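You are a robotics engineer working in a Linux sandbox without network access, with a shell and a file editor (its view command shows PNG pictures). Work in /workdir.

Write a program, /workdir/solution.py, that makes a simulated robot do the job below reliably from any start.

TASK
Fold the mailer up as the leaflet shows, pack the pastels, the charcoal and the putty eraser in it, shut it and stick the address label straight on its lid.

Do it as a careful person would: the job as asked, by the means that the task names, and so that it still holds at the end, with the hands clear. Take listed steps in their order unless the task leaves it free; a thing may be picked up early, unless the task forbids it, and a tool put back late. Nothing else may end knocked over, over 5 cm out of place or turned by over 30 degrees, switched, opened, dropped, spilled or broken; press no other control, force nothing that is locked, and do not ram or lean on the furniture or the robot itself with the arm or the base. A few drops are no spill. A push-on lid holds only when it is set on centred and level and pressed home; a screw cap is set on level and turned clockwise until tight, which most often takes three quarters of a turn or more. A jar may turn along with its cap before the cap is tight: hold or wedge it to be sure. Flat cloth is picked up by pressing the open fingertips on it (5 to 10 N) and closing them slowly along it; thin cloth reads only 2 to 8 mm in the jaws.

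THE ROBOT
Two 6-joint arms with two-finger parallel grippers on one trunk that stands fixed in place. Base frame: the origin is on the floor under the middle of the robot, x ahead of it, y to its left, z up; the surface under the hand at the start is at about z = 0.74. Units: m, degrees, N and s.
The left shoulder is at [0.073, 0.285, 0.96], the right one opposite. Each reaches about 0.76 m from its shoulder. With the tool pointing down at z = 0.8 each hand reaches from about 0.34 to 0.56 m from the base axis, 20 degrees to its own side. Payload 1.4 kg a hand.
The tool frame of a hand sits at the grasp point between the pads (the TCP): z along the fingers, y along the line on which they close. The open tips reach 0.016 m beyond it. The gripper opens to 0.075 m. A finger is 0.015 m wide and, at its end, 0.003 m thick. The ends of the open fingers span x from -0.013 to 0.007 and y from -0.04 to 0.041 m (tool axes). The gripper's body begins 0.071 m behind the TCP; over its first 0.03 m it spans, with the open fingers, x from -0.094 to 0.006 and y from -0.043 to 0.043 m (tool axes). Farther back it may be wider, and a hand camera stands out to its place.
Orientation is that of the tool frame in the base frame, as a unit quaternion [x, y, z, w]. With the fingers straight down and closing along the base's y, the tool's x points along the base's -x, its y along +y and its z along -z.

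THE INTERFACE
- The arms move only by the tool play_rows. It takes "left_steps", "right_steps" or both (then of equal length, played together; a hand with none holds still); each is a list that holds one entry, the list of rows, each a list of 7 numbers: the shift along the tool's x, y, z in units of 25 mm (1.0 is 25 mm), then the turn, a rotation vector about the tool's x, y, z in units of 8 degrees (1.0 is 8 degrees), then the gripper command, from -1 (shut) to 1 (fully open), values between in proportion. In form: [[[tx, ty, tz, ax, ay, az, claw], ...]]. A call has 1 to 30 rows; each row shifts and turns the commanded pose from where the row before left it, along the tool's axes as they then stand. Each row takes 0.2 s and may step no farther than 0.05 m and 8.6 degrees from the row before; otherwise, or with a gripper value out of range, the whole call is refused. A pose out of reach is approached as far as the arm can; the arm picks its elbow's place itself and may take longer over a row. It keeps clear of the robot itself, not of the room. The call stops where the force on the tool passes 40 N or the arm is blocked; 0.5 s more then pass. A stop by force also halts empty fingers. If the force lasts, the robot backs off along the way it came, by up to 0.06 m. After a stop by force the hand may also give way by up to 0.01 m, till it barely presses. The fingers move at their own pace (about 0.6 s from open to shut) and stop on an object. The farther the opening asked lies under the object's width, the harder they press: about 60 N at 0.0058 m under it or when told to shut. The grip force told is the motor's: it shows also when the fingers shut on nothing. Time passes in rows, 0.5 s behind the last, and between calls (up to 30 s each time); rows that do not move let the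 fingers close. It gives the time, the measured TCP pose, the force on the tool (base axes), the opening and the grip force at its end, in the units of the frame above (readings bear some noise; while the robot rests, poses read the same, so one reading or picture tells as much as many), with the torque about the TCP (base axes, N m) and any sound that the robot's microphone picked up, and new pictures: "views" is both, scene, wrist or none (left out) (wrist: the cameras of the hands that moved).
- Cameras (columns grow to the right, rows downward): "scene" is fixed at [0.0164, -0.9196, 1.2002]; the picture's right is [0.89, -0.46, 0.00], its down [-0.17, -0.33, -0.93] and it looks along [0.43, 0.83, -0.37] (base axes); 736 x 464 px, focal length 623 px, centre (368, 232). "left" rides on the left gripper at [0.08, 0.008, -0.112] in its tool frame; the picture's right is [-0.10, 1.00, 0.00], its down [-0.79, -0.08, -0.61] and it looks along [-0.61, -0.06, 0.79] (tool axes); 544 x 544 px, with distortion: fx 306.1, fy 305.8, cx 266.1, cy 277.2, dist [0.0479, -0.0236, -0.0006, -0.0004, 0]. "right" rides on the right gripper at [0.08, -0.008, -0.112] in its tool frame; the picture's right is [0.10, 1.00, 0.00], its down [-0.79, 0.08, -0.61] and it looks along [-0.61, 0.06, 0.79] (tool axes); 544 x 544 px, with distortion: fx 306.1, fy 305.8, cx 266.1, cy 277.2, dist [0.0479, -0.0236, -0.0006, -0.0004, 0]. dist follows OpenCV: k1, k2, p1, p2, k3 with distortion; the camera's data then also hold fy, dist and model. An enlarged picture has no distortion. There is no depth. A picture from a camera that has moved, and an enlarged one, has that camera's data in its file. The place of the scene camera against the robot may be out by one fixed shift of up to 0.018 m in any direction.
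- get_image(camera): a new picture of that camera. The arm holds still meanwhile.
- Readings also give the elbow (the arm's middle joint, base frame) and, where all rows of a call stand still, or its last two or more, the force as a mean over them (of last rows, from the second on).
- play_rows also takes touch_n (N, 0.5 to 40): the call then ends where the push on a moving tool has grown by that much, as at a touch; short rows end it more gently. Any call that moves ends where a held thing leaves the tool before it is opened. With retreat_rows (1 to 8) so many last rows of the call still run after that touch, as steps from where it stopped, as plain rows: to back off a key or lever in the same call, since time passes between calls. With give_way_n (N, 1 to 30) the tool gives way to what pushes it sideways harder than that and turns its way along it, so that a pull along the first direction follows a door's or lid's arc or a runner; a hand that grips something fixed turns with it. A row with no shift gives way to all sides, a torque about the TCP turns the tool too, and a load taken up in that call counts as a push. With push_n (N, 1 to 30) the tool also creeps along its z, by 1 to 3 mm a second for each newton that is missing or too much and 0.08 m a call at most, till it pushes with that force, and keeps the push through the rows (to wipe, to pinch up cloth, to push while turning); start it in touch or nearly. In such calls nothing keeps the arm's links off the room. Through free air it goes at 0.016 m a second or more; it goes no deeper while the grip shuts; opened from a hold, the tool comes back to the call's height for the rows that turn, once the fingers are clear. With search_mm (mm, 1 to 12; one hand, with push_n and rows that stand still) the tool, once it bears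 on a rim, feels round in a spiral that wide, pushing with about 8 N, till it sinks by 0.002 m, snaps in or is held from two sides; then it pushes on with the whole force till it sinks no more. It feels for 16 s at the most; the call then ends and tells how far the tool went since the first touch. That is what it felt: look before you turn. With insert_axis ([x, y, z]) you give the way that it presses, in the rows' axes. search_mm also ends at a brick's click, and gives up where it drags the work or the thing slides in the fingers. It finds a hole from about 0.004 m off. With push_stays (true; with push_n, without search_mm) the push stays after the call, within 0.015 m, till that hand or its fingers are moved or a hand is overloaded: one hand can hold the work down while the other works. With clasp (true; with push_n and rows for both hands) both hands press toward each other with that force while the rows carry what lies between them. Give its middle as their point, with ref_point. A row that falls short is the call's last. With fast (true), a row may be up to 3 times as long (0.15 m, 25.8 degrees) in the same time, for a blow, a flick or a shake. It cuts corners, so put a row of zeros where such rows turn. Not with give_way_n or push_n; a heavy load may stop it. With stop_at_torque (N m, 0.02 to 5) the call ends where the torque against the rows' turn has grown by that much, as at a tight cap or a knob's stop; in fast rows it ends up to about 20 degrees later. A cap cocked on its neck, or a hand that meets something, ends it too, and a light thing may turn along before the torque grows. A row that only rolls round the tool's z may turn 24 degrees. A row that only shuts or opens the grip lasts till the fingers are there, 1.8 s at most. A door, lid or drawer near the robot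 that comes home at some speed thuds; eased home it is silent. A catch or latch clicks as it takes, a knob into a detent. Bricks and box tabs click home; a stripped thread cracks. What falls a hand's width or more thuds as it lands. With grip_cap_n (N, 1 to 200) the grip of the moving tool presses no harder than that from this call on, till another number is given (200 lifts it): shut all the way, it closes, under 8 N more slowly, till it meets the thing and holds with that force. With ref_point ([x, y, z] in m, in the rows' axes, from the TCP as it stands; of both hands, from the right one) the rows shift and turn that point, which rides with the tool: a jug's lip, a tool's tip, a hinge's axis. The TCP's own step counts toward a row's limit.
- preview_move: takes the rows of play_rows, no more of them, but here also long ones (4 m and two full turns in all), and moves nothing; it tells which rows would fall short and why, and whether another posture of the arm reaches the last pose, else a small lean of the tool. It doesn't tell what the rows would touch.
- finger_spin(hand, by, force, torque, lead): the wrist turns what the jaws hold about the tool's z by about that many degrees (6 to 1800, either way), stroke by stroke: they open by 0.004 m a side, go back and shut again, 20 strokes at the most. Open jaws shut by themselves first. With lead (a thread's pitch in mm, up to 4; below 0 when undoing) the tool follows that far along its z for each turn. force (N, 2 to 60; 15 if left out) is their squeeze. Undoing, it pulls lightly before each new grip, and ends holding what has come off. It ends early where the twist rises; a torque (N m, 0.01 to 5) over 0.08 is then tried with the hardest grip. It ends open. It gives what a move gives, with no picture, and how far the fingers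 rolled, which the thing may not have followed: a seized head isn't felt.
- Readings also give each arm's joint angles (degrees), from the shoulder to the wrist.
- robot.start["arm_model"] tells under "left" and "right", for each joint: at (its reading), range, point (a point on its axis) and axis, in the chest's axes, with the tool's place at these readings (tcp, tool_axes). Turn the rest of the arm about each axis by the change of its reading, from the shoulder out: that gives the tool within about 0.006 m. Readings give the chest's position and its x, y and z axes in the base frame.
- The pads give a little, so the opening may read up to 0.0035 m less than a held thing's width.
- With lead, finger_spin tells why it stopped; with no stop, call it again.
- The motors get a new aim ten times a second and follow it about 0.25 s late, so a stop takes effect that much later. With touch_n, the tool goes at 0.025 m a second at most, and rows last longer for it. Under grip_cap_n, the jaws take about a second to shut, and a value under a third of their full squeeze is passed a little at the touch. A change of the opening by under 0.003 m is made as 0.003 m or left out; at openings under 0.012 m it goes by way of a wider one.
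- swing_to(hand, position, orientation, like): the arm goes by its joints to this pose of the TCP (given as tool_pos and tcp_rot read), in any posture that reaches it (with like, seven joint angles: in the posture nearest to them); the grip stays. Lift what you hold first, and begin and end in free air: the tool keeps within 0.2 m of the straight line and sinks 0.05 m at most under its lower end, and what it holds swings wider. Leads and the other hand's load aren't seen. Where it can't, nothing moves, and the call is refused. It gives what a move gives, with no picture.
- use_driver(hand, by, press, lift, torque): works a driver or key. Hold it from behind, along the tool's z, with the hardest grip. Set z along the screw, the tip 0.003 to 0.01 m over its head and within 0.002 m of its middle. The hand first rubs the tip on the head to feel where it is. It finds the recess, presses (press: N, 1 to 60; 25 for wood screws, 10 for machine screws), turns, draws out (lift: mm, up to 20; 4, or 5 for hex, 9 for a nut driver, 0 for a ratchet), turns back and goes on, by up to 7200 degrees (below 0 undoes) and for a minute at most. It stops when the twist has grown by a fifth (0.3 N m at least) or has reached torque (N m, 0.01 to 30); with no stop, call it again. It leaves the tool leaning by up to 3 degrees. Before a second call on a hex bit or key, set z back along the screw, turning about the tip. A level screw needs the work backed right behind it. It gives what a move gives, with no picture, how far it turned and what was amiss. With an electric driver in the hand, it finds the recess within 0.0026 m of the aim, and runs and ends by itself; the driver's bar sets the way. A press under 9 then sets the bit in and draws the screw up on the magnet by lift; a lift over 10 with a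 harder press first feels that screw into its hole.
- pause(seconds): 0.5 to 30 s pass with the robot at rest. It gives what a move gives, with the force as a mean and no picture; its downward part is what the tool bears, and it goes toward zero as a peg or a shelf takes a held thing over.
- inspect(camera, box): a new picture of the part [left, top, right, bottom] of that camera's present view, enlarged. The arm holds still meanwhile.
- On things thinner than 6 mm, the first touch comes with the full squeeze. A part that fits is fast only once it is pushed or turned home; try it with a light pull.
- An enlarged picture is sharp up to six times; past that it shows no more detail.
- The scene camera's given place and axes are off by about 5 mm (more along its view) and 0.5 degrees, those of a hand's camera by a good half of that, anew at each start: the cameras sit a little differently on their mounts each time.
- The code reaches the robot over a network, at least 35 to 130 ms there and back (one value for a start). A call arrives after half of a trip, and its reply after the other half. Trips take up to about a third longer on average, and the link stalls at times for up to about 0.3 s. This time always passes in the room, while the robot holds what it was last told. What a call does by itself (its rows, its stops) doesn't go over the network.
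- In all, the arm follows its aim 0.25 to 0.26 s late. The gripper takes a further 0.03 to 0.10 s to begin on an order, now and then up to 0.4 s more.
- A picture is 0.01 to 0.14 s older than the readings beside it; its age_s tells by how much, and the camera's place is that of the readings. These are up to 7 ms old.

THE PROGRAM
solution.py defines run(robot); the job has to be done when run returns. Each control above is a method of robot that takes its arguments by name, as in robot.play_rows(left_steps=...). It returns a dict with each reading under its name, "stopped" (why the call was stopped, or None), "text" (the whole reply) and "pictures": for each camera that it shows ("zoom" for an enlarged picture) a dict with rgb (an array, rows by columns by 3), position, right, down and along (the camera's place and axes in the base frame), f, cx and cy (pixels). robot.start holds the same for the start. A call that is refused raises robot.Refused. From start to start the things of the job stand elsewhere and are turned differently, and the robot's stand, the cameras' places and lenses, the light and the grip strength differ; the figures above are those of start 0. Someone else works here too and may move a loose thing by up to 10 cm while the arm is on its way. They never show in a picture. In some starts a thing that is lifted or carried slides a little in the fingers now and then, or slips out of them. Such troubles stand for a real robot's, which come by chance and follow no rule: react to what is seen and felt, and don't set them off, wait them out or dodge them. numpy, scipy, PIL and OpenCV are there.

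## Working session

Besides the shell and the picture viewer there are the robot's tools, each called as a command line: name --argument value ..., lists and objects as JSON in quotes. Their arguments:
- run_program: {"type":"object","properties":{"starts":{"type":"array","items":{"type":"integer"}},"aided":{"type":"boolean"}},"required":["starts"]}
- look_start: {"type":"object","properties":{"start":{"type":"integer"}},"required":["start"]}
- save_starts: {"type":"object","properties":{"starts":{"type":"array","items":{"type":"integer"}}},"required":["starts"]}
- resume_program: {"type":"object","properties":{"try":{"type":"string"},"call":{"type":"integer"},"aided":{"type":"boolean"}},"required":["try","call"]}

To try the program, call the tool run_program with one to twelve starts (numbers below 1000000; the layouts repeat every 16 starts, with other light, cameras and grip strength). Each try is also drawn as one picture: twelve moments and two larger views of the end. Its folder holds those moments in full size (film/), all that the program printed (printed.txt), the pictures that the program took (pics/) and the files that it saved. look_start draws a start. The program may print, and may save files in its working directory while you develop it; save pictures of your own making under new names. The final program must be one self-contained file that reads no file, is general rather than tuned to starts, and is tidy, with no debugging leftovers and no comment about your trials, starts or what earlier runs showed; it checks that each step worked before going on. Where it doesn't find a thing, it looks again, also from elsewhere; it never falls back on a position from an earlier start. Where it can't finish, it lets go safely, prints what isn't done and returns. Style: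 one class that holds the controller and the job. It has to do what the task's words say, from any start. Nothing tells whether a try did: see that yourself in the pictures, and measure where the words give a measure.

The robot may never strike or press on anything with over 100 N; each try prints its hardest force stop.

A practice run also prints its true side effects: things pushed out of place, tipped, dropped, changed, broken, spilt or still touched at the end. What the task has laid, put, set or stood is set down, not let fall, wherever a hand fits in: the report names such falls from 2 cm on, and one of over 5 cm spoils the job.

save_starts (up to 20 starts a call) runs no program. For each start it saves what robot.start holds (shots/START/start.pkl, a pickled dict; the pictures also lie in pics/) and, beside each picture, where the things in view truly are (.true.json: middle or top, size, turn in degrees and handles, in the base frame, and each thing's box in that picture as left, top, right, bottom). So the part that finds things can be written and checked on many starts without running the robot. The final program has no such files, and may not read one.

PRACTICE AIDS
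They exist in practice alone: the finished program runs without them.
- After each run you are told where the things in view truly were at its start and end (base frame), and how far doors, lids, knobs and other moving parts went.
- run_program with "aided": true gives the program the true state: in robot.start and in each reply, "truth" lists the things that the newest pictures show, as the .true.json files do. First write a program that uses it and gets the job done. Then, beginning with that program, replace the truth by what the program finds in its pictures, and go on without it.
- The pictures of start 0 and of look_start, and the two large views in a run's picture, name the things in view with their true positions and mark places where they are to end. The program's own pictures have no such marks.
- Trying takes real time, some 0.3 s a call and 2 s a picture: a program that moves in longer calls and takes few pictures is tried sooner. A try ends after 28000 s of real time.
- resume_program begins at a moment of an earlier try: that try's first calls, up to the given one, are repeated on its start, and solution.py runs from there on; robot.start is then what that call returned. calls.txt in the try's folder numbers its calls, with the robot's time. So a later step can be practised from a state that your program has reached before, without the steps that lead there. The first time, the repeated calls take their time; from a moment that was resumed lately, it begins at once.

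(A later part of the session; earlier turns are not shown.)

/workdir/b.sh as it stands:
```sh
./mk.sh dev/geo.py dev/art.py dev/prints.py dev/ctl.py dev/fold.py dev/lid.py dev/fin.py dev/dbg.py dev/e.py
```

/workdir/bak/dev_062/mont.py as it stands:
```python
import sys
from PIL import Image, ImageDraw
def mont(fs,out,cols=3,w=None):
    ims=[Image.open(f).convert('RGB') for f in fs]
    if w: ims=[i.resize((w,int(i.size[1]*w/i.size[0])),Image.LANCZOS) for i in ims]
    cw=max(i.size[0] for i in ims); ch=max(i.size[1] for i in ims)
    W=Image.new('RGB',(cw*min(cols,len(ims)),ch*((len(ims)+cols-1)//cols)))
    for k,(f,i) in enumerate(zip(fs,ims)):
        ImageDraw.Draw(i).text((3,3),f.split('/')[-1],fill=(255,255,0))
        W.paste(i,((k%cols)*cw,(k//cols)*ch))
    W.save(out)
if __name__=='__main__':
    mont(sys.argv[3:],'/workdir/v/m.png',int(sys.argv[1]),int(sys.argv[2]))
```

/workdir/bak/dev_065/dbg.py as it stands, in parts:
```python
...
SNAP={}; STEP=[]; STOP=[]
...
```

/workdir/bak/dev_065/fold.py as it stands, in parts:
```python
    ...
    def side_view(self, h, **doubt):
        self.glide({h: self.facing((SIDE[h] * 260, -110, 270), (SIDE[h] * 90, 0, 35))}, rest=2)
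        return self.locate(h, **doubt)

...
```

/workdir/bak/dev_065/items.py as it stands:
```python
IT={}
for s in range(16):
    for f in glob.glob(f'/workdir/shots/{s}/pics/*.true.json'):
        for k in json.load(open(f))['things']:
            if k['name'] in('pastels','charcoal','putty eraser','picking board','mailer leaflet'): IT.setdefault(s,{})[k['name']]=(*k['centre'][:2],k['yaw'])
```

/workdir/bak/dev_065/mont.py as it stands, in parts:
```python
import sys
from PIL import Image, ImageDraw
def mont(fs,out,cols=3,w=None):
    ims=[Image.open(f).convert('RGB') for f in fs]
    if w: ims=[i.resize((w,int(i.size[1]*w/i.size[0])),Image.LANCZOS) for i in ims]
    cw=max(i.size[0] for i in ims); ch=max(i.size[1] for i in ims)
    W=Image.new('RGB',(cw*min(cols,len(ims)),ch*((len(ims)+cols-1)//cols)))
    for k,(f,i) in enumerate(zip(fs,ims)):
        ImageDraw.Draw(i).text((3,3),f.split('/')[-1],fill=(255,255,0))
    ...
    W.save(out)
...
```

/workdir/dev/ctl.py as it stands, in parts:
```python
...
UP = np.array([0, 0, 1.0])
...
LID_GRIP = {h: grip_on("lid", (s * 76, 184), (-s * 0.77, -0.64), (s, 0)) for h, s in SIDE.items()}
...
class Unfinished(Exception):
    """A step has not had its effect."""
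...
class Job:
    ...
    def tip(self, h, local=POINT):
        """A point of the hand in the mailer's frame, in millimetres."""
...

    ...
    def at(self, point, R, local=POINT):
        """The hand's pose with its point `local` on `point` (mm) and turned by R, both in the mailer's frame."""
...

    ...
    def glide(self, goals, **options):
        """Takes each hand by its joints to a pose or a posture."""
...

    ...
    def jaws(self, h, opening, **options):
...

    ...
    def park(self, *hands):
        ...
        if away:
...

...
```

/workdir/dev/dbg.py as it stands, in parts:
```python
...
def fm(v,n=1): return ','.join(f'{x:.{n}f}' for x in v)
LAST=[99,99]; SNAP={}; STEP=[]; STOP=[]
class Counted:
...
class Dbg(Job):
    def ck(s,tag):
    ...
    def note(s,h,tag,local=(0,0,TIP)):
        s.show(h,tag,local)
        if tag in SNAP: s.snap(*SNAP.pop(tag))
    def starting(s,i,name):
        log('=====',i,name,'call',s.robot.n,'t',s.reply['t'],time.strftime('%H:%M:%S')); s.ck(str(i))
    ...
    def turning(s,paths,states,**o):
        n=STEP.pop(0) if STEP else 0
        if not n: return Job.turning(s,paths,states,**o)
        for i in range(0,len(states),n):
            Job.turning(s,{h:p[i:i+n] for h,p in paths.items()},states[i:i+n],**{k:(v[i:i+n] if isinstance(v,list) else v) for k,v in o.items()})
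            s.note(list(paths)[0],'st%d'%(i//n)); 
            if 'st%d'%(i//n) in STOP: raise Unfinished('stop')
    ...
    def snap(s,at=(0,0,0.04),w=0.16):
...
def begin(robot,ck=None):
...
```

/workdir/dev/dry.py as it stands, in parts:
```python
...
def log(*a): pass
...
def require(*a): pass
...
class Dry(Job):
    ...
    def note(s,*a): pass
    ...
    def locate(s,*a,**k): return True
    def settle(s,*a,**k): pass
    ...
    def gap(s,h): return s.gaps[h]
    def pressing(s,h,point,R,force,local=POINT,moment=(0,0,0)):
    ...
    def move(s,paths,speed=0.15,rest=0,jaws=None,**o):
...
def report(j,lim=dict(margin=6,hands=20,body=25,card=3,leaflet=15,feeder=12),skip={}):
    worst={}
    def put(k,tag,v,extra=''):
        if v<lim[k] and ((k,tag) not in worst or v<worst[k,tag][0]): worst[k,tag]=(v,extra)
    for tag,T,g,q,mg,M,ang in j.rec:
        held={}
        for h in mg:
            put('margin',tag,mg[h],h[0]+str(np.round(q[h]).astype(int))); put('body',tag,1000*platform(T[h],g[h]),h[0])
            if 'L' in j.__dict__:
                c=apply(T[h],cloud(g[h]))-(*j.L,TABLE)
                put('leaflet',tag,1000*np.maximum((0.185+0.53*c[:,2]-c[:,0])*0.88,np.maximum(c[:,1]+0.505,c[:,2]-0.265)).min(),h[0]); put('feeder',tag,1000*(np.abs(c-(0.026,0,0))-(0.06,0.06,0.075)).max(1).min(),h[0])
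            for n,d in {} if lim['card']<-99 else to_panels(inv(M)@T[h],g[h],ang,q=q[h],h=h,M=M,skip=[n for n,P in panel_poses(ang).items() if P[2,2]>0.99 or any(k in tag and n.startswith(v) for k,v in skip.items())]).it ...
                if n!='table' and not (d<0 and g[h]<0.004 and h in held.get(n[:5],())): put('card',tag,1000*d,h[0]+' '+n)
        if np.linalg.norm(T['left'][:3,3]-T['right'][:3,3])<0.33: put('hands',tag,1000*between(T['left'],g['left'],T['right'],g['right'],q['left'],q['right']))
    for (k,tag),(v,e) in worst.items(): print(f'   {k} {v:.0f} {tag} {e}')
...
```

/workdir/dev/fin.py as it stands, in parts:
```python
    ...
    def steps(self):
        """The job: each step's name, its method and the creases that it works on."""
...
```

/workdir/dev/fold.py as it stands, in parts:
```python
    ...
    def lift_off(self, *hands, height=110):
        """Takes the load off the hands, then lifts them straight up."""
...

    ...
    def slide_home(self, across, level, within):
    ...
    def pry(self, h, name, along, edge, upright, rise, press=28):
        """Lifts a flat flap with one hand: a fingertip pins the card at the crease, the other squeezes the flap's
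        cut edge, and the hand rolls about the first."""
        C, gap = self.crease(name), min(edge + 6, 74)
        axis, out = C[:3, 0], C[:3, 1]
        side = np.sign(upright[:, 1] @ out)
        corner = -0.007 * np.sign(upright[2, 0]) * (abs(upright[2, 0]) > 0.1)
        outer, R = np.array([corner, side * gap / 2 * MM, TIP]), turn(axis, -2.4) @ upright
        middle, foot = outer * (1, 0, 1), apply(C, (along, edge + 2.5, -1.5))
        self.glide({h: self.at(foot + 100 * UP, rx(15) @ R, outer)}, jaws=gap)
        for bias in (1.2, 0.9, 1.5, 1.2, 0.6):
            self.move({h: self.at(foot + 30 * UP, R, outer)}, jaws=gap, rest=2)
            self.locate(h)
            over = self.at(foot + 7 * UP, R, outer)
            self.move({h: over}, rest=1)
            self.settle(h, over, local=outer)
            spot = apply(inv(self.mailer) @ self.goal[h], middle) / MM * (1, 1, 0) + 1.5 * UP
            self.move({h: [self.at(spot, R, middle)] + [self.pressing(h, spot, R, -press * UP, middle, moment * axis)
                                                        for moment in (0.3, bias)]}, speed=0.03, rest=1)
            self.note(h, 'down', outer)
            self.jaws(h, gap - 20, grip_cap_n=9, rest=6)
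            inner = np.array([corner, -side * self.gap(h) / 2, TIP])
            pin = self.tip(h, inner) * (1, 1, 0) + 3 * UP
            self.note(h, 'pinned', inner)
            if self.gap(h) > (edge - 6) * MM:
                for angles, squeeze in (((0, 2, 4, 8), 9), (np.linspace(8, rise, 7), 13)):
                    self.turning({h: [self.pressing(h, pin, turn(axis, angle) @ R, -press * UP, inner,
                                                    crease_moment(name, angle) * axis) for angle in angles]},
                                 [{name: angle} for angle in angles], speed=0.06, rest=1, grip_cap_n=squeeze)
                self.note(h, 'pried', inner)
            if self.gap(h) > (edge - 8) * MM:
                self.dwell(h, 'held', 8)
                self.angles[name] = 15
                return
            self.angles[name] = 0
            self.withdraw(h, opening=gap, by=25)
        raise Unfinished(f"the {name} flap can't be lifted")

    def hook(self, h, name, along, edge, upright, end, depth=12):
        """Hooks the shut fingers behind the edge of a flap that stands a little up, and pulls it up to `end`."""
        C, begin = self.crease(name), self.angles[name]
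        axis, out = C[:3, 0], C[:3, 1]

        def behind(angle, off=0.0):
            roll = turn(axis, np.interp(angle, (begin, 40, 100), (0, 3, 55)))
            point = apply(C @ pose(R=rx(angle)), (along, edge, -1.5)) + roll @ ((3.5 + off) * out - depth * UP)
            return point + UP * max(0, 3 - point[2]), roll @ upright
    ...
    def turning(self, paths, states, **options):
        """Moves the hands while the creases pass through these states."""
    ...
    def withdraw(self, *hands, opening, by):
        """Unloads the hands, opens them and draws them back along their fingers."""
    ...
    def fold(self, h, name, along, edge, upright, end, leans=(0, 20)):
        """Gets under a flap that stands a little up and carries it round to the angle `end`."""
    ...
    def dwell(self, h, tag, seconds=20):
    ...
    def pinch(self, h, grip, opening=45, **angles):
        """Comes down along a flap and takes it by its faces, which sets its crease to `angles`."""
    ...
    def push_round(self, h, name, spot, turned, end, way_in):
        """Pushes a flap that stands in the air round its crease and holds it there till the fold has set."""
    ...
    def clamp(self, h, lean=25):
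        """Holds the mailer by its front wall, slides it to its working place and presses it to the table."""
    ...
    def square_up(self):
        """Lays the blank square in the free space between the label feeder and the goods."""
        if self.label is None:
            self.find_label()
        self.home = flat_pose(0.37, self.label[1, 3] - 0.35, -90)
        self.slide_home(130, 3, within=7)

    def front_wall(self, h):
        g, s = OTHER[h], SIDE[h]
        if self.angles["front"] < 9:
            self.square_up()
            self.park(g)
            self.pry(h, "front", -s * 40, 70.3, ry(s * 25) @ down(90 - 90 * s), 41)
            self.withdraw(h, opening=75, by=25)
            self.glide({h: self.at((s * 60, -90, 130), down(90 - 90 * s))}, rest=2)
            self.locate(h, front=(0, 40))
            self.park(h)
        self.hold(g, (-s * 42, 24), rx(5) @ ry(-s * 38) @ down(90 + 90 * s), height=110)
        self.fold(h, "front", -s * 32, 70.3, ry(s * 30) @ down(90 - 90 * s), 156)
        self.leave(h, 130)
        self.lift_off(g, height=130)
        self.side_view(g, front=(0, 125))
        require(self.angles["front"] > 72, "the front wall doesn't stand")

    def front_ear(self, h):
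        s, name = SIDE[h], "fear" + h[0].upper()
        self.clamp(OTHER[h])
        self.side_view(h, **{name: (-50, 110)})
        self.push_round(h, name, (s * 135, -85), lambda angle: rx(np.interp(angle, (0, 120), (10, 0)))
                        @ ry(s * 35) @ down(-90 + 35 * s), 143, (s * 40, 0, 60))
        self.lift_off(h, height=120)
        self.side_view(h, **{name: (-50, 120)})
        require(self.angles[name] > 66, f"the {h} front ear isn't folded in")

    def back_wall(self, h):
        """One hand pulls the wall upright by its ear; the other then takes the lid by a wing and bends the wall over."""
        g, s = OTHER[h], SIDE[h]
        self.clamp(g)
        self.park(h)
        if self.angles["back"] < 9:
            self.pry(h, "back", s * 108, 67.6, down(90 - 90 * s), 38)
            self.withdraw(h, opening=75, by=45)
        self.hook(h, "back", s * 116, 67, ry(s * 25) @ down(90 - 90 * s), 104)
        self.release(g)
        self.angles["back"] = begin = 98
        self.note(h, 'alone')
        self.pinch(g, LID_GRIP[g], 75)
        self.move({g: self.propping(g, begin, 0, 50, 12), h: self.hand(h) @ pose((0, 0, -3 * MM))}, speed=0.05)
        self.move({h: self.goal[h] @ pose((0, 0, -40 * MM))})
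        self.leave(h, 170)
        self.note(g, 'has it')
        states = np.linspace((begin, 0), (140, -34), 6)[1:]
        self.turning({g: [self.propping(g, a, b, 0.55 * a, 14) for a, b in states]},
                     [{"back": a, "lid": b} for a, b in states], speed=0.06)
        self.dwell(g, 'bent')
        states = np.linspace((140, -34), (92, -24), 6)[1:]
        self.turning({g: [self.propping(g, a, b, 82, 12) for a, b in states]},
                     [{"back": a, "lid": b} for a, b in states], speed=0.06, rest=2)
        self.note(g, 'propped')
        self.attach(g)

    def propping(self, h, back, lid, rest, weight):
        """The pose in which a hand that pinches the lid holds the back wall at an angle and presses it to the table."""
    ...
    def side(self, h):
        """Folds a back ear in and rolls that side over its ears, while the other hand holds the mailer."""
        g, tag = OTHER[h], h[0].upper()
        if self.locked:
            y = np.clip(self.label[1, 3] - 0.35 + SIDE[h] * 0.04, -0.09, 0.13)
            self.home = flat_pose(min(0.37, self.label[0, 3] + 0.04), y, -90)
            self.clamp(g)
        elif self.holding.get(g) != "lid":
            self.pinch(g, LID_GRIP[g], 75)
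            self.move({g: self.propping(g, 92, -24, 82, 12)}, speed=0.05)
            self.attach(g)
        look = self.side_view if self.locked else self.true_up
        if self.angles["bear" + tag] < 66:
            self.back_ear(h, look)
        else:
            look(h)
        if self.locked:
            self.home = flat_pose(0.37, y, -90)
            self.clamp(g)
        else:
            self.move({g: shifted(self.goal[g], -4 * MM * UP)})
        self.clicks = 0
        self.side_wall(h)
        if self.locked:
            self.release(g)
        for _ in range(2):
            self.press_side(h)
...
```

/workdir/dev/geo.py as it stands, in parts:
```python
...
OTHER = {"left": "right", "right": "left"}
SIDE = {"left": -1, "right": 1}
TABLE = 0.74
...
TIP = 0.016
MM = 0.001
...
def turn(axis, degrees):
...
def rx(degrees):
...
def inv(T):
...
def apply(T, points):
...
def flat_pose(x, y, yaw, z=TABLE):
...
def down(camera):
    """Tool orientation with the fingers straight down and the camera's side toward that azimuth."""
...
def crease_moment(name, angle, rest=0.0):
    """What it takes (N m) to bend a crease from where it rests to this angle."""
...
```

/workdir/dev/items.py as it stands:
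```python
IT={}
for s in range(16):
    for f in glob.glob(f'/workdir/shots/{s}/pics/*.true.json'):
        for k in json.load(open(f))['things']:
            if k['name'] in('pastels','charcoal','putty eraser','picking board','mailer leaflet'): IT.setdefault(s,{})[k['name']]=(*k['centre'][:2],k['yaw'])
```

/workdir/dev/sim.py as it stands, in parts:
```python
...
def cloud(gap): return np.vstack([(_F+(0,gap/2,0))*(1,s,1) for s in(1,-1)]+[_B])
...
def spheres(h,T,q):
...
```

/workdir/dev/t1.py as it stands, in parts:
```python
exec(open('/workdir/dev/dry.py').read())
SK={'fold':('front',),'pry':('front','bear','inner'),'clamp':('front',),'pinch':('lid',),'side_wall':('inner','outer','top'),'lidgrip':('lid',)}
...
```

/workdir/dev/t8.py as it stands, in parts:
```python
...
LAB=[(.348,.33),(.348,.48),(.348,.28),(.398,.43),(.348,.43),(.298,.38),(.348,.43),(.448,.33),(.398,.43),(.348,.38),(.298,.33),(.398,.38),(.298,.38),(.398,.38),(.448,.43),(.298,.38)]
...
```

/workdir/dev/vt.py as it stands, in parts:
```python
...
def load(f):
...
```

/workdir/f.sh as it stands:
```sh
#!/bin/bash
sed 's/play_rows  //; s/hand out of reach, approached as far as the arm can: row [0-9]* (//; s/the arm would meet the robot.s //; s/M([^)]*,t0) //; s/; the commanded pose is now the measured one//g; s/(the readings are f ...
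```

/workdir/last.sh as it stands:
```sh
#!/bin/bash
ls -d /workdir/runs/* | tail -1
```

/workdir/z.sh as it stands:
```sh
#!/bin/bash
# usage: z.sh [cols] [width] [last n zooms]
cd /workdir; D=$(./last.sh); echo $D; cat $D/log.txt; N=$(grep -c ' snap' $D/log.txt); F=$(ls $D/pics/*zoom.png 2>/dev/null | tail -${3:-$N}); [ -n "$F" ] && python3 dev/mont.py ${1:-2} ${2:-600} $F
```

View /workdir/runs/067_start2/pics/000_scene.png

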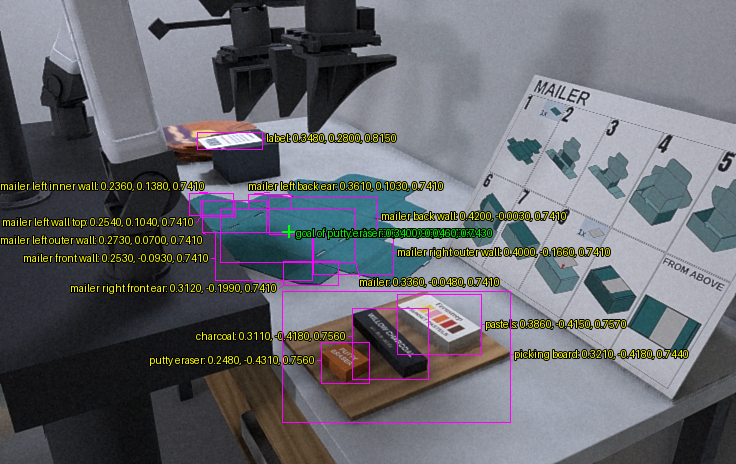

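```bash
cd /workdir && ls runs/066_start2 runs/066_start2/film | head -70 | tr '\n' ' '; sed -n 183,192p runs/066_start2/calls.txt | cut -c1-200; python3 - <<'E'
import json
for t in json.load(open('/workdir/shots/2/pics/000_scene.true.json')) if 0 else []: print(t)
import glob
for f in glob.glob('/workdir/shots/2/**/*.true.json',recursive=True):
    d=json.load(open(f)); d=d if isinstance(d,list) else d.get('things',d)
    for t in d:
        if 'moves' not in t: print(f[-22:],{k:v for k,v in t.items() if k in('name','centre','size','yaw','tilt')})
E
```

```text
runs/066_start2: calls.txt ck_0.pkl ck_1.pkl ck_2.pkl ck_3.pkl ck_4.pkl ck_5.pkl ck_6.pkl film film.png log.txt pics printed.txt solution.py view_030.pkl view_040.pkl view_042.pkl view_049.pkl view_052.pkl view_064.pkl view_077.pkl view_083.pkl view_092.pkl view_100.pkl view_111.pkl view_119.pkl view_128.pkl view_139.pkl view_148.pkl view_152.pkl view_165.pkl view_184.pkl view_193.pkl view_198.pkl view_211.pkl view_238.pkl view_241.pkl  runs/066_start2/film: 00_0s.png 01_35s.png 02_61s.png 03_87s.png 04_108s.png 05_148s.png 06_185s.png 07_252s.png 08_316s.png 09_397s.png 10_496s.png 11_605s.png 183 463.5 s play_rows
184 463.6 s get_image
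185 468.6 s play_rows
186 469.7 s play_rows
187 475.2 s play_rows
188 495.7 s pause
189 497.5 s play_rows
190 498.5 s play_rows
191 499.5 s play_rows
192 502.3 s play_rows
cs/000_scene.true.json {'name': 'mailer', 'centre': [0.336, -0.048, 0.741], 'size': [0.196, 0.118, 0.003], 'yaw': -62.0, 'tilt': 0}
cs/000_scene.true.json {'name': 'pastels', 'centre': [0.386, -0.415, 0.757], 'size': [0.1, 0.052, 0.018], 'yaw': -84.0, 'tilt': 0}
cs/000_scene.true.json {'name': 'mailer inside', 'size': [0.152, 0.091], 'yaw': -62.0}
cs/000_scene.true.json {'name': 'charcoal', 'centre': [0.311, -0.418, 0.756], 'size': [0.125, 0.032, 0.016], 'yaw': -90.0, 'tilt': 0}
cs/000_scene.true.json {'name': 'putty eraser', 'centre': [0.248, -0.431, 0.756], 'size': [0.046, 0.034, 0.016], 'yaw': -79.0, 'tilt': 0}
cs/000_scene.true.json {'name': 'label', 'centre': [0.348, 0.28, 0.815], 'size': [0.076, 0.114, 0.0], 'yaw': -90.0, 'tilt': 0}
cs/000_scene.true.json {'name': 'picking board', 'centre': [0.321, -0.418, 0.744], 'size': [0.17, 0.22, 0.008], 'yaw': -87.0, 'tilt': 0}
cs/000_right.true.json {'name': 'mailer', 'centre': [0.336, -0.048, 0.741], 'size': [0.196, 0.118, 0.003], 'yaw': -62.0, 'tilt': 0}
cs/000_right.true.json {'name': 'pastels', 'centre': [0.386, -0.415, 0.757], 'size': [0.1, 0.052, 0.018], 'yaw': -84.0, 'tilt': 0}
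cs/000_right.true.json {'name': 'mailer inside', 'size': [0.152, 0.091], 'yaw': -62.0}
cs/000_right.true.json {'name': 'charcoal', 'centre': [0.311, -0.418, 0.756], 'size': [0.125, 0.032, 0.016], 'yaw': -90.0, 'tilt': 0}
cs/000_right.true.json {'name': 'putty eraser', 'centre': [0.248, -0.431, 0.756], 'size': [0.046, 0.034, 0.016], 'yaw': -79.0, 'tilt': 0}
cs/000_right.true.json {'name': 'label', 'centre': [0.348, 0.28, 0.815], 'size': [0.076, 0.114, 0.0], 'yaw': -90.0, 'tilt': 0}
cs/000_right.true.json {'name': 'picking board', 'centre': [0.321, -0.418, 0.744], 'size': [0.17, 0.22, 0.008], 'yaw': -87.0, 'tilt': 0}
ics/000_left.true.json {'name': 'mailer', 'centre': [0.336, -0.048, 0.741], 'size': [0.196, 0.118, 0.003], 'yaw': -62.0, 'tilt': 0}
ics/000_left.true.json {'name': 'pastels', 'centre': [0.386, -0.415, 0.757], 'size': [0.1, 0.052, 0.018], 'yaw': -84.0, 'tilt': 0}
ics/000_left.true.json {'name': 'mailer inside', 'size': [0.152, 0.091], 'yaw': -62.0}
ics/000_left.true.json {'name': 'charcoal', 'centre': [0.311, -0.418, 0.756], 'size': [0.125, 0.032, 0.016], 'yaw': -90.0, 'tilt': 0}
ics/000_left.true.json {'name': 'putty eraser', 'centre': [0.248, -0.431, 0.756], 'size': [0.046, 0.034, 0.016], 'yaw': -79.0, 'tilt': 0}
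ics/000_left.true.json {'name': 'label', 'centre': [0.348, 0.28, 0.815], 'size': [0.076, 0.114, 0.0], 'yaw': -90.0, 'tilt': 0}
ics/000_left.true.json {'name': 'picking board', 'centre': [0.321, -0.418, 0.744], 'size': [0.17, 0.22, 0.008], 'yaw': -87.0, 'tilt': 0}
```

```bash
cd /workdir && python3 - <<'E'
s=open('dev/dry.py').read()
s=s.replace("""put('feeder',tag,1000*(np.abs(c""","""sc,sr=spheres(h,T[h],q[h]); sc=sc-(*j.L,TABLE); put('leaflet',tag,1000*(np.maximum((0.185+0.53*sc[:,2]-sc[:,0])*0.88,np.maximum(sc[:,1]+0.505,sc[:,2]-0.265))-sr).min(),h[0]+' arm'); put('feeder',tag,1000*(np.abs(c""")
open('dev/dry.py','w').write(s)
E
python3 dev/t8.py 1 7 2 10 0 5; sed -n '/^def platform/,/^def /p' dev/sim.py; cat runs/066_start7/log.txt | ./f.sh 200 | sed -n '/===== 3/,$p' | head -12;  cat runs/066_start10/log.txt | ./f.sh 200 | sed -n '/===== 4/,$p' | head -14
```

```text
2 (0.336, -0.048, -61.728)
10 (0.3, 0.011, -94.736)
   feeder 7 push_round:598<back_ear<side l
   feeder 11 side_wall:744<side l
   feeder 11 side_wall:751<side l
   leaflet 5 release:627<side r
   leaflet 14 release:628<side r
   leaflet 8 push_round:581<back_ear<side r
0 (0.307, -0.049, -68.116)
5 (0.252, 0.032, -71.665)
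   feeder 7 push_round:598<back_ear<side l
   feeder 11 side_wall:744<side l
   feeder 11 side_wall:751<side l
   leaflet 6 release:627<side r
   leaflet 14 release:628<side r
   leaflet 8 push_round:581<back_ear<side r
def platform(T,gap):
    p=apply(T,cloud(gap)); return np.hypot(np.maximum(p[:,0]-0.15,0),np.maximum(p[:,2]-0.825,0)).min()
def draw(items,angles,size=420,views=((0,90),(0,0),(90,0)),centre=(0,0.02,0.08),span=0.5):
===== 3 fold in one front ear call 80 t 198.1 22:51:07
84 pinched r p 46.2,-58.5,49.4 d -1,-1,-2 F -1,3,5 g2 front=89
86 clamped r p 47.5,-61.3,46.7 d 17,-11,-11 F -2,-0,20 g2 
88 SEE l 0.90/361 mv -2.0,-0.1,-0.1 err 6,-0,-1 fearR=0(-30) fearL=-31
   # 90 left row 2: body; short by 0.006 m and 0.0 degrees)
   # 91 left row 1: body; short by 0.015 m and 1.0 degrees)
91 TROUBLE an arm fell short of its aim ['front_ear:1234', 'push_round:1148', 'move:783', 'go_on:798', 'move:783', 'go_on:794']
99 SEE l 0.90/383 mv 0.6,-1.4,-0.1 err 7,-1,-1 front=89 fearR=0(-30) fearL=-31
103 pinched r p 46.7,-59.5,47.6 d -2,-0,-0 F 1,-1,0 g2 
105 clamped r p 47.1,-62.0,45.8 d 18,-10,-10 F -2,1,17 g2 
107 SEE l 0.90/344 mv -1.6,-2.1,-0.3 err 6,-1,-1 fearR=0(-30) fearL=-31
   # 109 left row 2: body; short by 0.009 m and 0.0 degrees)
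===== 4 fold in the other front ear call 126 t 301.1 22:53:49
133 pinched r p 44.9,-61.6,46.9 d 0,2,1 F -0,0,1 g2 
135 clamped r p 46.7,-63.5,45.0 d 17,-10,-9 F 1,-0,21 g2 
137 SEE l 0.93/304 mv -1.6,-2.4,0.6 err -1,-2,-1 fearL=-30
   # 139 left row 2: body; short by 0.007 m and 0.0 degrees)
   # 140 left row 1: body; short by 0.016 m and 1.0 degrees)
140 TROUBLE an arm fell short of its aim ['front_ear:1234', 'push_round:1148', 'move:783', 'go_on:798', 'move:783', 'go_on:794']
148 SEE l 0.92/414 mv 1.6,-1.5,-0.3 err -0,-4,-1 front=90 fearL=-30
152 pinched r p 44.1,-61.4,48.1 d 1,2,-1 F -0,2,5 g3 
154 clamped r p 45.7,-64.4,45.9 d 18,-9,-10 F 1,-1,24 g3 front=90
156 SEE l 0.91/335 mv -1.9,-4.1,0.2 err -1,-2,0 fearL=-30
   # 158 play_rows stopped in row 4 (left hand): the force on the tool passed its limit at 51 N  (hand on the robot's body) left row 3: body; short by 0.008 m and 0.0 degrees) | stopped in row 4 (left
158 TROUBLE stopped in row 4 (left hand): the force on the tool passed its limit at 51 N  (hand on the robot's body); the commanded po ['front_ear:1234', 'push_round:1148', 'move:783', 'go_on:794']
166 SEE l 0.92/413 mv 2.0,-2.6,-0.1 err -1,-3,0 front=90 fearL=-30
```

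```bash
cd /workdir && cat > dev/t9.py <<'E'
import sys; sys.argv=['',6,6,99]
src=open('/workdir/dev/t8.py').read().split('import os')[0]; exec(src)
for s in (2,13):
    j=Dry(*POSES[s]); j.L=LAB[s]; j.IT=IT[s]; j.home=None
    for i in range(1,8): j.steps()[i][1]()
    last=None
    for k,(tag,T,g,q,mg,M,ang) in enumerate(j.rec):
        if 'push_round' in tag and 'back_ear' in tag and 'right' in mg and (j.rec[k+1][0]!=tag):
            c,r=spheres('right',T['right'],q['right']); P=cloud(g['right']); w=apply(T['right'],P)
            d=(j.L[0]+0.185+0.53*(w[:,2]-TABLE)-w[:,0])*.88
            print(s,tag,np.round(q['right']),c[0],c[2],'hand-leaflet %.3f'%d.min(),np.round(P[d.argmin()]*1000))
E
python3 dev/t9.py; python3 - <<'E'
import pickle
s=pickle.load(open('/workdir/shots/2/start.pkl','rb'))
for j in s['arm_model']['right']['joints'] if 'joints' in s['arm_model']['right'] else []: print(j)
E
```

```text
2 push_round:580<back_ear<side [-13.  56.  76.  62.  38.  -7.] [ 0.506 -0.403  0.985] [ 0.487 -0.399  0.913] hand-leaflet 0.045 [-92. -24. -72.]
2 push_round:581<back_ear<side [-8. 57. 81. 49. 37.  2.] [ 0.502 -0.358  0.954] [ 0.492 -0.357  0.881] hand-leaflet 0.026 [-92. -24. -72.]
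2 push_round:587<back_ear<side [ 11.  23. 135. -17.  49. -43.] [ 0.319 -0.249  0.992] [ 0.358 -0.243  0.93 ] hand-leaflet 0.134 [ 7. -4. 16.]
2 push_round:596<back_ear<side [  1.  24. 139. -16.  45. -29.] [ 0.311 -0.297  0.983] [ 0.35  -0.297  0.92 ] hand-leaflet 0.138 [-8. -4. 16.]
2 push_round:598<back_ear<side [ -5.  12. 138.   1.  43. -35.] [ 0.303 -0.319  1.032] [ 0.337 -0.322  0.966] hand-leaflet 0.170 [-8. -4. 16.]
13 push_round:580<back_ear<side [ 5. 48. 91. 30. 37. 23.] [ 0.477 -0.26   0.985] [ 0.489 -0.259  0.912] hand-leaflet 0.087 [-92. -24. -72.]
13 push_round:581<back_ear<side [11. 53. 90. 19. 38. 32.] [ 0.474 -0.221  0.951] [ 0.494 -0.217  0.88 ] hand-leaflet 0.068 [-92. -24. -72.]
13 push_round:587<back_ear<side [ 33.  31. 124. -26.  65. -22.] [ 0.317 -0.132  0.984] [ 0.359 -0.103  0.931] hand-leaflet 0.177 [ 7. -4. 16.]
13 push_round:596<back_ear<side [ 26.  29. 134. -32.  62.  -4.] [ 0.303 -0.181  0.973] [ 0.352 -0.157  0.922] hand-leaflet 0.181 [-8. -4. 16.]
13 push_round:598<back_ear<side [ 23.  15. 138. -21.  59.  -7.] [ 0.29  -0.203  1.02 ] [ 0.339 -0.182  0.968] hand-leaflet 0.214 [-8. -4. 16.]
```

```bash
cd /workdir && cp -r dev bak/dev_066 && python3 - <<'E'
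import re
s=open('dev/fold.py').read()
a=s.index('        middle, foot = outer * (1, 0, 1)'); b=s.index('    def hook(')
s=s[:a]+'''        middle, foot = outer * (1, 0, 1), apply(C, (along, edge + 2.5, -1.5))
        self.glide({h: self.at(foot + 100 * UP, rx(15) @ R, outer)}, jaws=gap)
        for bias in (1.2, 1.2, 1.5, 0.9, 1.2, 1.5):
            self.move({h: self.at(foot + 30 * UP, R, outer)}, jaws=gap, rest=2)
            self.locate(h)
            over = self.at(foot + 7 * UP, R, outer)
            self.move({h: over}, rest=1)
            self.settle(h, over, local=outer)
            spot = apply(inv(self.mailer) @ self.goal[h], middle) / MM * (1, 1, 0) - 1.5 * UP
            self.move({h: [self.at(spot, R, middle)] * 3 + [self.pressing(h, spot, R, (3 - press) * UP, middle, moment * axis)
                                                            for moment in (0.3, bias)]}, speed=0.03, rest=1)
            self.note(h, 'down', outer)
            self.jaws(h, gap - 20, grip_cap_n=9, rest=6)
            inner = np.array([corner, -side * self.gap(h) / 2, TIP])
            pin, spare = self.tip(h, inner) * (1, 1, 0) + 3 * UP, self.gap(h) / MM - edge
            self.note(h, 'pinned', inner)
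            if spare > -5:
                for angles, squeeze in (((0, 2, 4, 8), 9), (np.linspace(8, rise, 7), 13)):
                    self.turning({h: [self.pressing(h, pin, turn(axis, angle) @ R, -press * UP, inner,
                                                    crease_moment(name, angle) * axis) for angle in angles]},
                                 [{name: angle} for angle in angles], speed=0.06, rest=1, grip_cap_n=squeeze)
                self.note(h, 'pried', inner)
                if self.gap(h) > (edge - 9) * MM:
                    self.dwell(h, 'held', 8)
                    self.angles[name] = 15
                    return
            self.angles[name] = 0
            self.withdraw(h, opening=gap, by=25)
            foot = foot + out * (2.5 if spare < -13 else min(spare + 1.5, 0))
        raise Unfinished(f"the {name} flap can't be lifted")

'''+s[b:]
s=s.replace('''            self.locate(h, front=(0, 40))
            self.park(h)
''','''            self.locate(h, front=(0, 40))
            self.park(h)
            require(self.angles["front"] > 8, "the front wall has fallen flat again")
''')
s=s.replace('''        self.lift_off(g, height=130)
        self.side_view(g, front=(0, 125))''','''        self.lift_off(g, height=130)
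        self.angles.update(fearL=-26, fearR=-26)
        self.side_view(g, front=(0, 125))''')
s=s.replace('''        self.home = flat_pose(0.37, self.label[1, 3] - 0.35, -90)
        self.slide_home(130, 3, within=7)''','''        self.work_at(0.37)
        self.slide_home(130, 3, within=7)

    def work_at(self, x, aside=0.0):
        y = self.label[1, 3] - 0.35
        self.home = flat_pose(x, np.clip(y + aside, min(y, -0.09), max(y, 0.13)), -90)''')
s=s.replace('''        self.clamp(OTHER[h])
        self.side_view(h, **{name: (-50, 110)})
        self.push_round(h, name, (s * 135, -85), lambda angle: rx(np.interp(angle, (0, 120), (10, 0)))''','''        self.work_at(0.395)
        self.clamp(OTHER[h])
        self.side_view(h, **{name: (-50, 110)})
        self.push_round(h, name, (s * 135, -85), lambda angle: rx(np.interp(angle, (-30, 10, 120), (3, 10, 0)))''')
s=s.replace('''        g, s = OTHER[h], SIDE[h]
        self.clamp(g)
        self.park(h)''','''        g, s = OTHER[h], SIDE[h]
        self.work_at(0.37)
        self.clamp(g)
        self.park(h)''')
s=s.replace('''            y = np.clip(self.label[1, 3] - 0.35 + SIDE[h] * 0.04, -0.09, 0.13)
            self.home = flat_pose(min(0.37, self.label[0, 3] + 0.04), y, -90)
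''','''            self.work_at(min(0.37, self.label[0, 3] + 0.04), SIDE[h] * 0.04)
''')
s=s.replace('''            self.home = flat_pose(0.37, y, -90)
''','''            self.work_at(0.37, SIDE[h] * 0.04)
''')
s=s.replace('''            self.pinch(g, LID_GRIP[g], 75)
            self.move({g: self.propping(g, 92''','''            self.pinch(g, LID_GRIP[g], 75, back=88, lid=-8)
            self.move({g: self.propping(g, 92''')
open('dev/fold.py','w').write(s)
s=open('dev/dbg.py').read()
s=s.replace("STEP=[];","STEP={};").replace("n=STEP.pop(0) if STEP else 0","n=STEP.get(len(states),0) if len(states[0])==3 else 0")
s=s.replace("        if tag in SNAP: s.snap(*SNAP.pop(tag))","        if tag in SNAP: s.snap(*SNAP.pop(tag))\n        if tag in STOP: raise SystemError(tag)")
open('dev/dbg.py','w').write(s)
s=open('dev/t8.py').read()
s=s.replace("body=19","body=float(os.environ.get('BODY',42))")
open('dev/t8.py','w').write(s)
s=open('dev/dry.py').read()
s=s.replace("jaws+13","jaws+14")
open('dev/dry.py','w').write(s)
E
python3 dev/t8.py 1 7 2 10 7 1 14
cat > dev/e.py <<'E'
def exp(robot):
    j=begin(robot,('066_start2','6')); j.robot.truth=robot.start['truth']
    STEP[13]=1; STOP.append('squeezed'); SNAP['behind']=((0.22,0.08,0.13),0.2)
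    try: j.side('right')
    except SystemError: pass
    j.ck('sq'); log('CK sq',j.robot.n)
    h,s='right',1; R=rx(42)@down(-90); PALM=np.array([6,0,-71])*MM
    j.jaws(h,13,rest=2); j.note(h,'eased')
    j.move({h:j.at((s*95,28,26),R)},speed=0.05,rest=2); j.note(h,'leant'); j.note(h,'leant',PALM)
    j.snap((0.095,0,0.06),0.09)
    for z in (20,16,12,9):
        j.move({h:j.at((s*95,28,z),R)},speed=0.03,rest=2); j.note(h,'z%d'%z,PALM)
    j.snap((0.095,0,0.06),0.09)
    for f in (10,20,28):
        j.move({h:j.pressing(h,(s*95,-35,72),R,-f*UP,PALM)},speed=0.03,rest=2); j.note(h,'f%d'%f,PALM); j.note(h,'tip')
    j.snap((0.095,0,0.06),0.09)
E
./b.sh
```

```text
2 (0.336, -0.048, -61.728)
   body 40 fold:541<front_wall r
   body 33 push_round:582<front_ear r
10 (0.3, 0.011, -94.736)
   body 40 fold:541<front_wall l
   body 33 push_round:582<front_ear r
   feeder 12 push_round:588<front_ear l
   feeder 7 push_round:599<back_ear<side l
   feeder 11 side_wall:753<side l
   feeder 11 side_wall:760<side l
   leaflet 5 release:628<side r
   leaflet 14 release:629<side r
   leaflet 8 push_round:582<back_ear<side r
7 (0.454, -0.063, -57.168)
   body 40 fold:541<front_wall r
   body 33 push_round:582<front_ear r
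1 (0.401, 0.117, -87.878)
   body 40 fold:541<front_wall l
   body 33 push_round:582<front_ear r
   feeder 11 side_wall:753<side l
   feeder 11 side_wall:760<side l
14 (0.439, 0.079, -70.661)
   body 40 fold:541<front_wall l
   body 33 push_round:582<front_ear r
   feeder 5 push_round:581<back_ear<side l
   feeder 11 push_round:582<back_ear<side l
built
```

resume_program --try "066_start2" --call 182 --aided true

```text
start 2: the program ran to its end; ended at 583 s after 54 calls; force stops 1, the hardest at 45 N; side effects: kit mailer lid is still touched; kit mailer left dust is still touched; kit mailer right inner is still touched; kit mailer right roll is still touched; picture: runs/068_start2/film.png
truly, at the start (base frame, m): mailer middle [0.336, -0.048, 0.741], turned -62.0 degrees; pastels middle [0.386, -0.415, 0.757], turned -84.0 degrees; mailer inside top [0.34, -0.046, 0.743], turned -62.0 degrees; charcoal middle [0.311, -0.418, 0.756], turned -90.0 degrees; putty eraser middle [0.248, -0.431, 0.756], turned -79.0 degrees; label middle [0.348, 0.28, 0.815], turned -90.0 degrees; mailer front wall middle [0.253, -0.093, 0.741], turned to 0.0 degrees (shut 90.0, open 0.0); mailer left front ear middle [0.197, 0.015, 0.741], turned to -0.0 degrees (shut 90.0, open 0.0); mailer left outer wall middle [0.273, 0.07, 0.741], turned to -0.0 degrees (shut 90.0, open 0.0); mailer left wall top middle [0.254, 0.104, 0.741], turned to 0.0 degrees (shut 90.0, open 0.0); mailer back wall middle [0.42, -0.003, 0.741], turned to -0.0 degrees (shut 90.0, open 0.0); mailer left back ear middle [0.361, 0.103, 0.741], turned to 0.0 degrees (shut 90.0, open 0.0); mailer left inner wall middle [0.236, 0.138, 0.741], turned to 0.0 degrees (shut 90.0,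 open 0.0); mailer right front ear middle [0.312, -0.199, 0.741], turned to -0.0 degrees (shut 90.0, open 0.0); mailer right outer wall middle [0.4, -0.166, 0.741], turned to -0.0 degrees (shut 90.0, open 0.0); picking board middle [0.321, -0.418, 0.744], turned -87.0 degrees
truly, at the end (base frame, m): mailer middle [0.376, -0.077, 0.741], turned -85.0 degrees; pastels middle [0.386, -0.415, 0.757], turned -84.0 degrees; mailer inside top [0.38, -0.076, 0.743], turned -85.0 degrees; charcoal middle [0.312, -0.418, 0.756], turned -90.0 degrees; putty eraser middle [0.248, -0.431, 0.756], turned -79.0 degrees; label middle [0.348, 0.28, 0.815], turned -90.0 degrees; mailer right outer wall middle [0.385, -0.174, 0.777], turned to 90.3 degrees (shut 90.0, open 0.0); mailer right inner wall middle [0.384, -0.167, 0.78], turned to 109.3 degrees (shut 90.0, open 0.0); mailer left lid wing middle [0.447, 0.044, 0.865], turned to -1.3 degrees (shut 90.0, open 0.0); mailer right front ear middle [0.35, -0.174, 0.777], turned to 90.1 degrees (shut 90.0, open 0.0); mailer right back ear middle [0.416, -0.168, 0.775], turned to 90.0 degrees (shut 90.0, open 0.0); mailer right wall top middle [0.385, -0.171, 0.814], turned to 68.8 degrees (shut 90.0, open 0.0); mailer lid middle [0.457, -0.069, 0.865], turned to -25.2 degrees (shut 90.0, open 0.0); mailer left back ear middle [0.426, 0.05, 0.776], turned to -5.9 degrees (shut 90.0, open 0.0); mailer front wall middle [0.315, -0.082, 0.777], turned to 86.8 degrees (shut 90.0, open 0.0); mailer back wall middle [0.434, -0.071, 0.777], turned to 91.1 degrees (shut 90.0, open 0.0)
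truly, parts that move: mailer front wall turns from 90 (shut) to 0 (open) degrees: 0 at the start, 0 to 150.6 on the way, 86.8 at the end; mailer left front ear turns from 90 (shut) to 0 (open) degrees: -0 at the start, -42.9 to 150.7 on the way, 90 at the end; mailer left outer wall turns from 90 (shut) to 0 (open) degrees: -0 at the start, -0 to 0.5 on the way, 0.5 at the end; mailer left wall top turns from 90 (shut) to 0 (open) degrees: 0 at the start, 0 to 0.1 on the way, 0.1 at the end; mailer back wall turns from 90 (shut) to 0 (open) degrees: -0 at the start, -1.3 to 143.6 on the way, 91.1 at the end; mailer left back ear turns from 90 (shut) to 0 (open) degrees: 0 at the start, -17 to 0 on the way, -5.9 at the end; mailer left inner wall turns from 90 (shut) to 0 (open) degrees: 0 at the start, 0 to 0 on the way, -0 at the end; mailer right front ear turns from 90 (shut) to 0 (open) degrees: -0 at the start, -42.9 to 172 on the way, 90.1 at the end
```

```bash
cd /workdir && ./z.sh 2 520 | ./f.sh 130
```

```text
/workdir/runs/068_start2
184 SEE r 0.88/352 mv 5.7,-3.6,0.2 err 7,6,-1 back=88 lid=-21 bearR=-5 bearL=0(-6)
186 behind r p 136.4,85.1,40.2 d -5,4,-2 F 0,-1,3 g0 bearR=-6 outerR=0 wingR=-1
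187 snap 
188 miss -9 r p 67.1,40.7,48.5 d -2,11,3 F 1,-5,2 g0 back=90 bearR=150 lid=-24
189 bent r p 66.5,43.1,49.4 d -1,8,2 F 1,-2,1 g0 bearR=152
191 let go r p 141.2,17.0,86.6 d -4,-4,-0 F -1,-1,-2 g0 bearR=91
194 SEE r 0.86/386 mv -0.7,0.1,0.1 err 6,3,-2 back=90 lid=-25 bearR=90 bearL=0(-6)
199 SEE r 0.94/126 mv 2.1,4.5,0.6 err 8,7,-1 bearL=0(-6)
204 down r p 249.0,-14.9,-4.5 d 16,-16,-4 F -1,-1,27 g74 lid=-25
205 pinned r p 175.7,-12.3,-3.0 d 16,-19,-11 F -2,-1,26 g72 
207 pried r p 172.1,-11.6,-1.9 d -25,-15,-18 F 5,-0,28 g64 bearR=96 innerR=40
208 held r p 199.4,-5.7,22.3 d -22,-14,-23 F 4,0,27 g64 
212 SEE r 0.96/194 mv 0.1,-2.4,0.4 err 8,4,-1 lid=-29(-25) innerR=15 bearL=0(-6)
216 behind r p 250.7,-6.5,6.6 d -3,1,-1 F 0,-0,1 g0 innerR=16 topR=-1
217 st0 r p 247.8,-8.5,4.8 d -11,-0,0 F 2,-1,0 g0 
218 st1 r p 240.4,-7.6,16.4 d -14,-0,4 F 4,-1,-1 g0 innerR=22 topR=1
219 st2 r p 226.7,-8.3,33.4 d -15,-1,3 F 4,-2,4 g0 innerR=34 topR=6
220 st3 r p 202.3,-7.2,49.4 d -7,-1,2 F 2,2,1 g0 bearR=91 innerR=48 outerR=2 topR=12
221 st4 r p 185.7,-6.8,66.5 d -9,-1,5 F 2,-0,-0 g0 innerR=49 outerR=14
222 st5 r p 154.3,-7.1,94.1 d -3,-1,2 F 2,-0,-2 g0 innerR=50 outerR=36
223 st6 r p 122.2,-7.5,108.7 d -2,0,2 F 1,1,-2 g0 innerR=47 outerR=56 topR=10
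224 st7 r p 108.1,-8.5,105.5 d -1,-0,-0 F 1,2,2 g20 innerR=49 outerR=68
225 st8 r p 111.5,-11.7,81.7 d 2,1,-3 F 1,-0,4 g67 innerR=67 outerR=73 topR=13
226 st9 r p 94.0,-11.5,64.8 d 1,-0,-3 F 1,0,3 g58 front=86 innerR=92 outerR=78
227 st10 r p 84.6,-10.5,52.8 d 3,-2,-3 F 2,-2,2 g49 fearR=102 innerR=110 outerR=88
228 st11 r p 82.6,-10.0,40.4 d 5,-1,-2 F 0,-4,2 g38 bearR=90 fearR=90 innerR=130 topR=10
229 st12 r p 82.2,-9.2,17.9 d 4,2,-2 F 1,-0,5 g32 innerR=137 outerR=90 topR=20
229 forked r p 82.2,-9.2,17.9 d 4,2,-2 F 1,-0,5 g32 
230 squeezed r p 92.8,-8.7,14.7 d 2,1,0 F -4,1,3 g8 innerR=123 topR=57
CK sq 230
231 eased r p 91.8,-8.5,14.9 d 3,1,0 F -1,-1,1 g14 innerR=121 topR=54
232 leant r p 93.9,13.2,20.0 d 0,13,6 F -1,-2,2 g12 innerR=123 topR=53 wingL=-0
232 leant r p 94.4,-46.5,83.6 d -0,10,3 F -1,-2,2 g12 
233 snap 
234 z20 r p 94.4,-43.5,80.8 d 1,8,-0 F -1,-8,15 g11 innerR=113 topR=65
235 z16 r p 94.6,-41.5,79.6 d 1,5,-3 F 1,-12,30 g12 innerR=108 topR=70
   # 236 play_rows stopped in row 3 (right hand): the force on the tool passed its limit at 45 N  stopped in row 3 (right hand): t
EXC Unfinished('stopped in row 3 (right hand): the force on the tool passed its limit at 45 N ') ['exp:1848', 'move:783', 'go_on:7
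```

View /workdir/v/m.png

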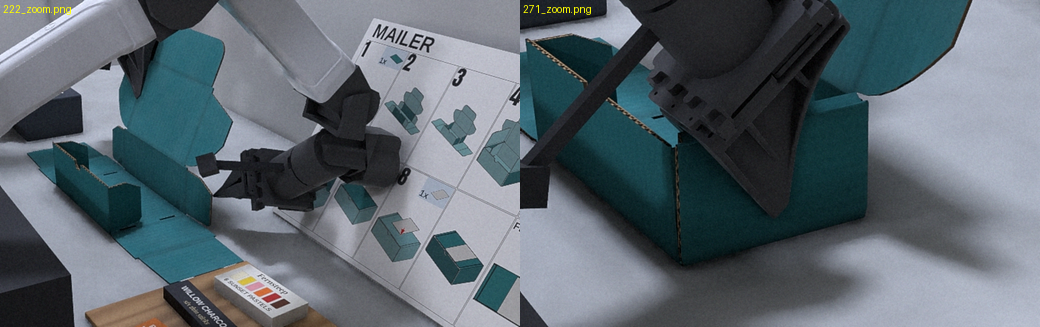

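```bash
cd /workdir
cat > dev/e.py <<'E'
def exp(robot):
    j=begin(robot,('068_start2','sq')); j.robot.truth=robot.start['truth']
    h,s='right',1; R=rx(42)@down(-90); PALM=np.array([6,0,-71])*MM
    j.jaws(h,18,rest=2); j.note(h,'eased')
    j.move({h:j.at((s*93,36,30),R)},speed=0.05,rest=2); j.note(h,'leant'); j.note(h,'leant',PALM)
    j.move({h:j.at((s*95,28,25),R)},jaws=0,grip_cap_n=10,rest=6); j.note(h,'shut'); j.ck('shut'); log('CK',j.robot.n)
    for f in (5,12,20,28):
        j.move({h:j.pressing(h,(s*95,-35,78),R,-f*UP,PALM)},speed=0.03,rest=2); j.note(h,'f%d'%f,PALM)
        if j.clicks: break
    if not j.clicks:
        for c in (20,5):
            j.jaws(h,0,grip_cap_n=c,rest=4); j.note(h,'cap%d'%c,PALM)
E
./b.sh
```

```text
built
```

resume_program --try "068_start2" --call 230 --aided true

```text
start 2: the program ran to its end; ended at 590 s after 9 calls; force stops 0; side effects: kit mailer lid is still touched; kit mailer left dust is still touched; kit mailer right side is still touched; kit mailer right inner is still touched; kit mailer right roll is still touched; picture: runs/069_start2/film.png
truly, at the start (base frame, m): mailer middle [0.336, -0.048, 0.741], turned -62.0 degrees; pastels middle [0.386, -0.415, 0.757], turned -84.0 degrees; mailer inside top [0.34, -0.046, 0.743], turned -62.0 degrees; charcoal middle [0.311, -0.418, 0.756], turned -90.0 degrees; putty eraser middle [0.248, -0.431, 0.756], turned -79.0 degrees; label middle [0.348, 0.28, 0.815], turned -90.0 degrees; mailer front wall middle [0.253, -0.093, 0.741], turned to 0.0 degrees (shut 90.0, open 0.0); mailer left front ear middle [0.197, 0.015, 0.741], turned to -0.0 degrees (shut 90.0, open 0.0); mailer left outer wall middle [0.273, 0.07, 0.741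], turned to -0.0 degrees (shut 90.0, open 0.0); mailer left wall top middle [0.254, 0.104, 0.741], turned to 0.0 degrees (shut 90.0, open 0.0); mailer back wall middle [0.42, -0.003, 0.741], turned to -0.0 degrees (shut 90.0, open 0.0); mailer left back ear middle [0.361, 0.103, 0.741], turned to 0.0 degrees (shut 90.0, open 0.0); mailer left inner wall middle [0.236, 0.138, 0.741], turned to 0.0 degrees (shut 90.0, open 0.0); mailer right front ear middle [0.312, -0.199, 0.741], turned to -0.0 degrees (shut 90.0, open 0.0); mailer right outer wall middle [0.4, -0.166, 0.741], turned to -0.0 degrees (shut 90.0, open 0.0); picking board middle [0.321, -0.418, 0.744], turned -87.0 degrees
truly, at the end (base frame, m): mailer middle [0.365, -0.075, 0.741], turned -88.0 degrees; pastels middle [0.386, -0.415, 0.757], turned -84.0 degrees; charcoal middle [0.312, -0.418, 0.756], turned -90.0 degrees; putty eraser middle [0.248, -0.431, 0.756], turned -79.0 degrees; label middle [0.348, 0.28, 0.815], turned -90.0 degrees; mailer right outer wall middle [0.369, -0.173, 0.777], turned to 90.3 degrees (shut 90.0, open 0.0); mailer right inner wall middle [0.369, -0.167, 0.781], turned to 118.1 degrees (shut 90.0, open 0.0); mailer left lid wing middle [0.442, 0.042, 0.865], turned to 1.0 degrees (shut 90.0, open 0.0); mailer right back ear middle [0.401, -0.169, 0.775], turned to 89.9 degrees (shut 90.0, open 0.0); mailer right wall top middle [0.369, -0.17, 0.814], turned to 61.7 degrees (shut 90.0, open 0.0); mailer right front ear middle [0.335, -0.171, 0.777], turned to 89.9 degrees (shut 90.0, open 0.0); mailer lid middle [0.447, -0.072, 0.865], turned to -25.5 degrees (shut 90.0, open 0.0); mailer left back ear middle [0.421, 0.049, 0.776], turned to -5.9 degrees (shut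 90.0, open 0.0); mailer back wall middle [0.423, -0.073, 0.777], turned to 90.8 degrees (shut 90.0, open 0.0); mailer right lid wing middle [0.452, -0.185, 0.864], turned to -1.2 degrees (shut 90.0, open 0.0); mailer front wall middle [0.304, -0.078, 0.777], turned to 86.9 degrees (shut 90.0, open 0.0)
truly, parts that move: mailer front wall turns from 90 (shut) to 0 (open) degrees: 0 at the start, 0 to 88.9 on the way, 86.9 at the end; mailer left front ear turns from 90 (shut) to 0 (open) degrees: -0 at the start, -0 to 90.1 on the way, 90 at the end; mailer left outer wall turns from 90 (shut) to 0 (open) degrees: -0 at the start, -0 to 0.5 on the way, 0.5 at the end; mailer left wall top turns from 90 (shut) to 0 (open) degrees: 0 at the start, 0 to 0 on the way, 0 at the end; mailer back wall turns from 90 (shut) to 0 (open) degrees: -0 at the start, -0 to 91 on the way, 90.8 at the end; mailer left back ear turns from 90 (shut) to 0 (open) degrees: 0 at the start, -6 to 0 on the way, -5.9 at the end; mailer left inner wall turns from 90 (shut) to 0 (open) degrees: 0 at the start, 0 to 0 on the way, -0 at the end; mailer right front ear turns from 90 (shut) to 0 (open) degrees: -0 at the start, -0 to 107.1 on the way, 89.9 at the end
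```

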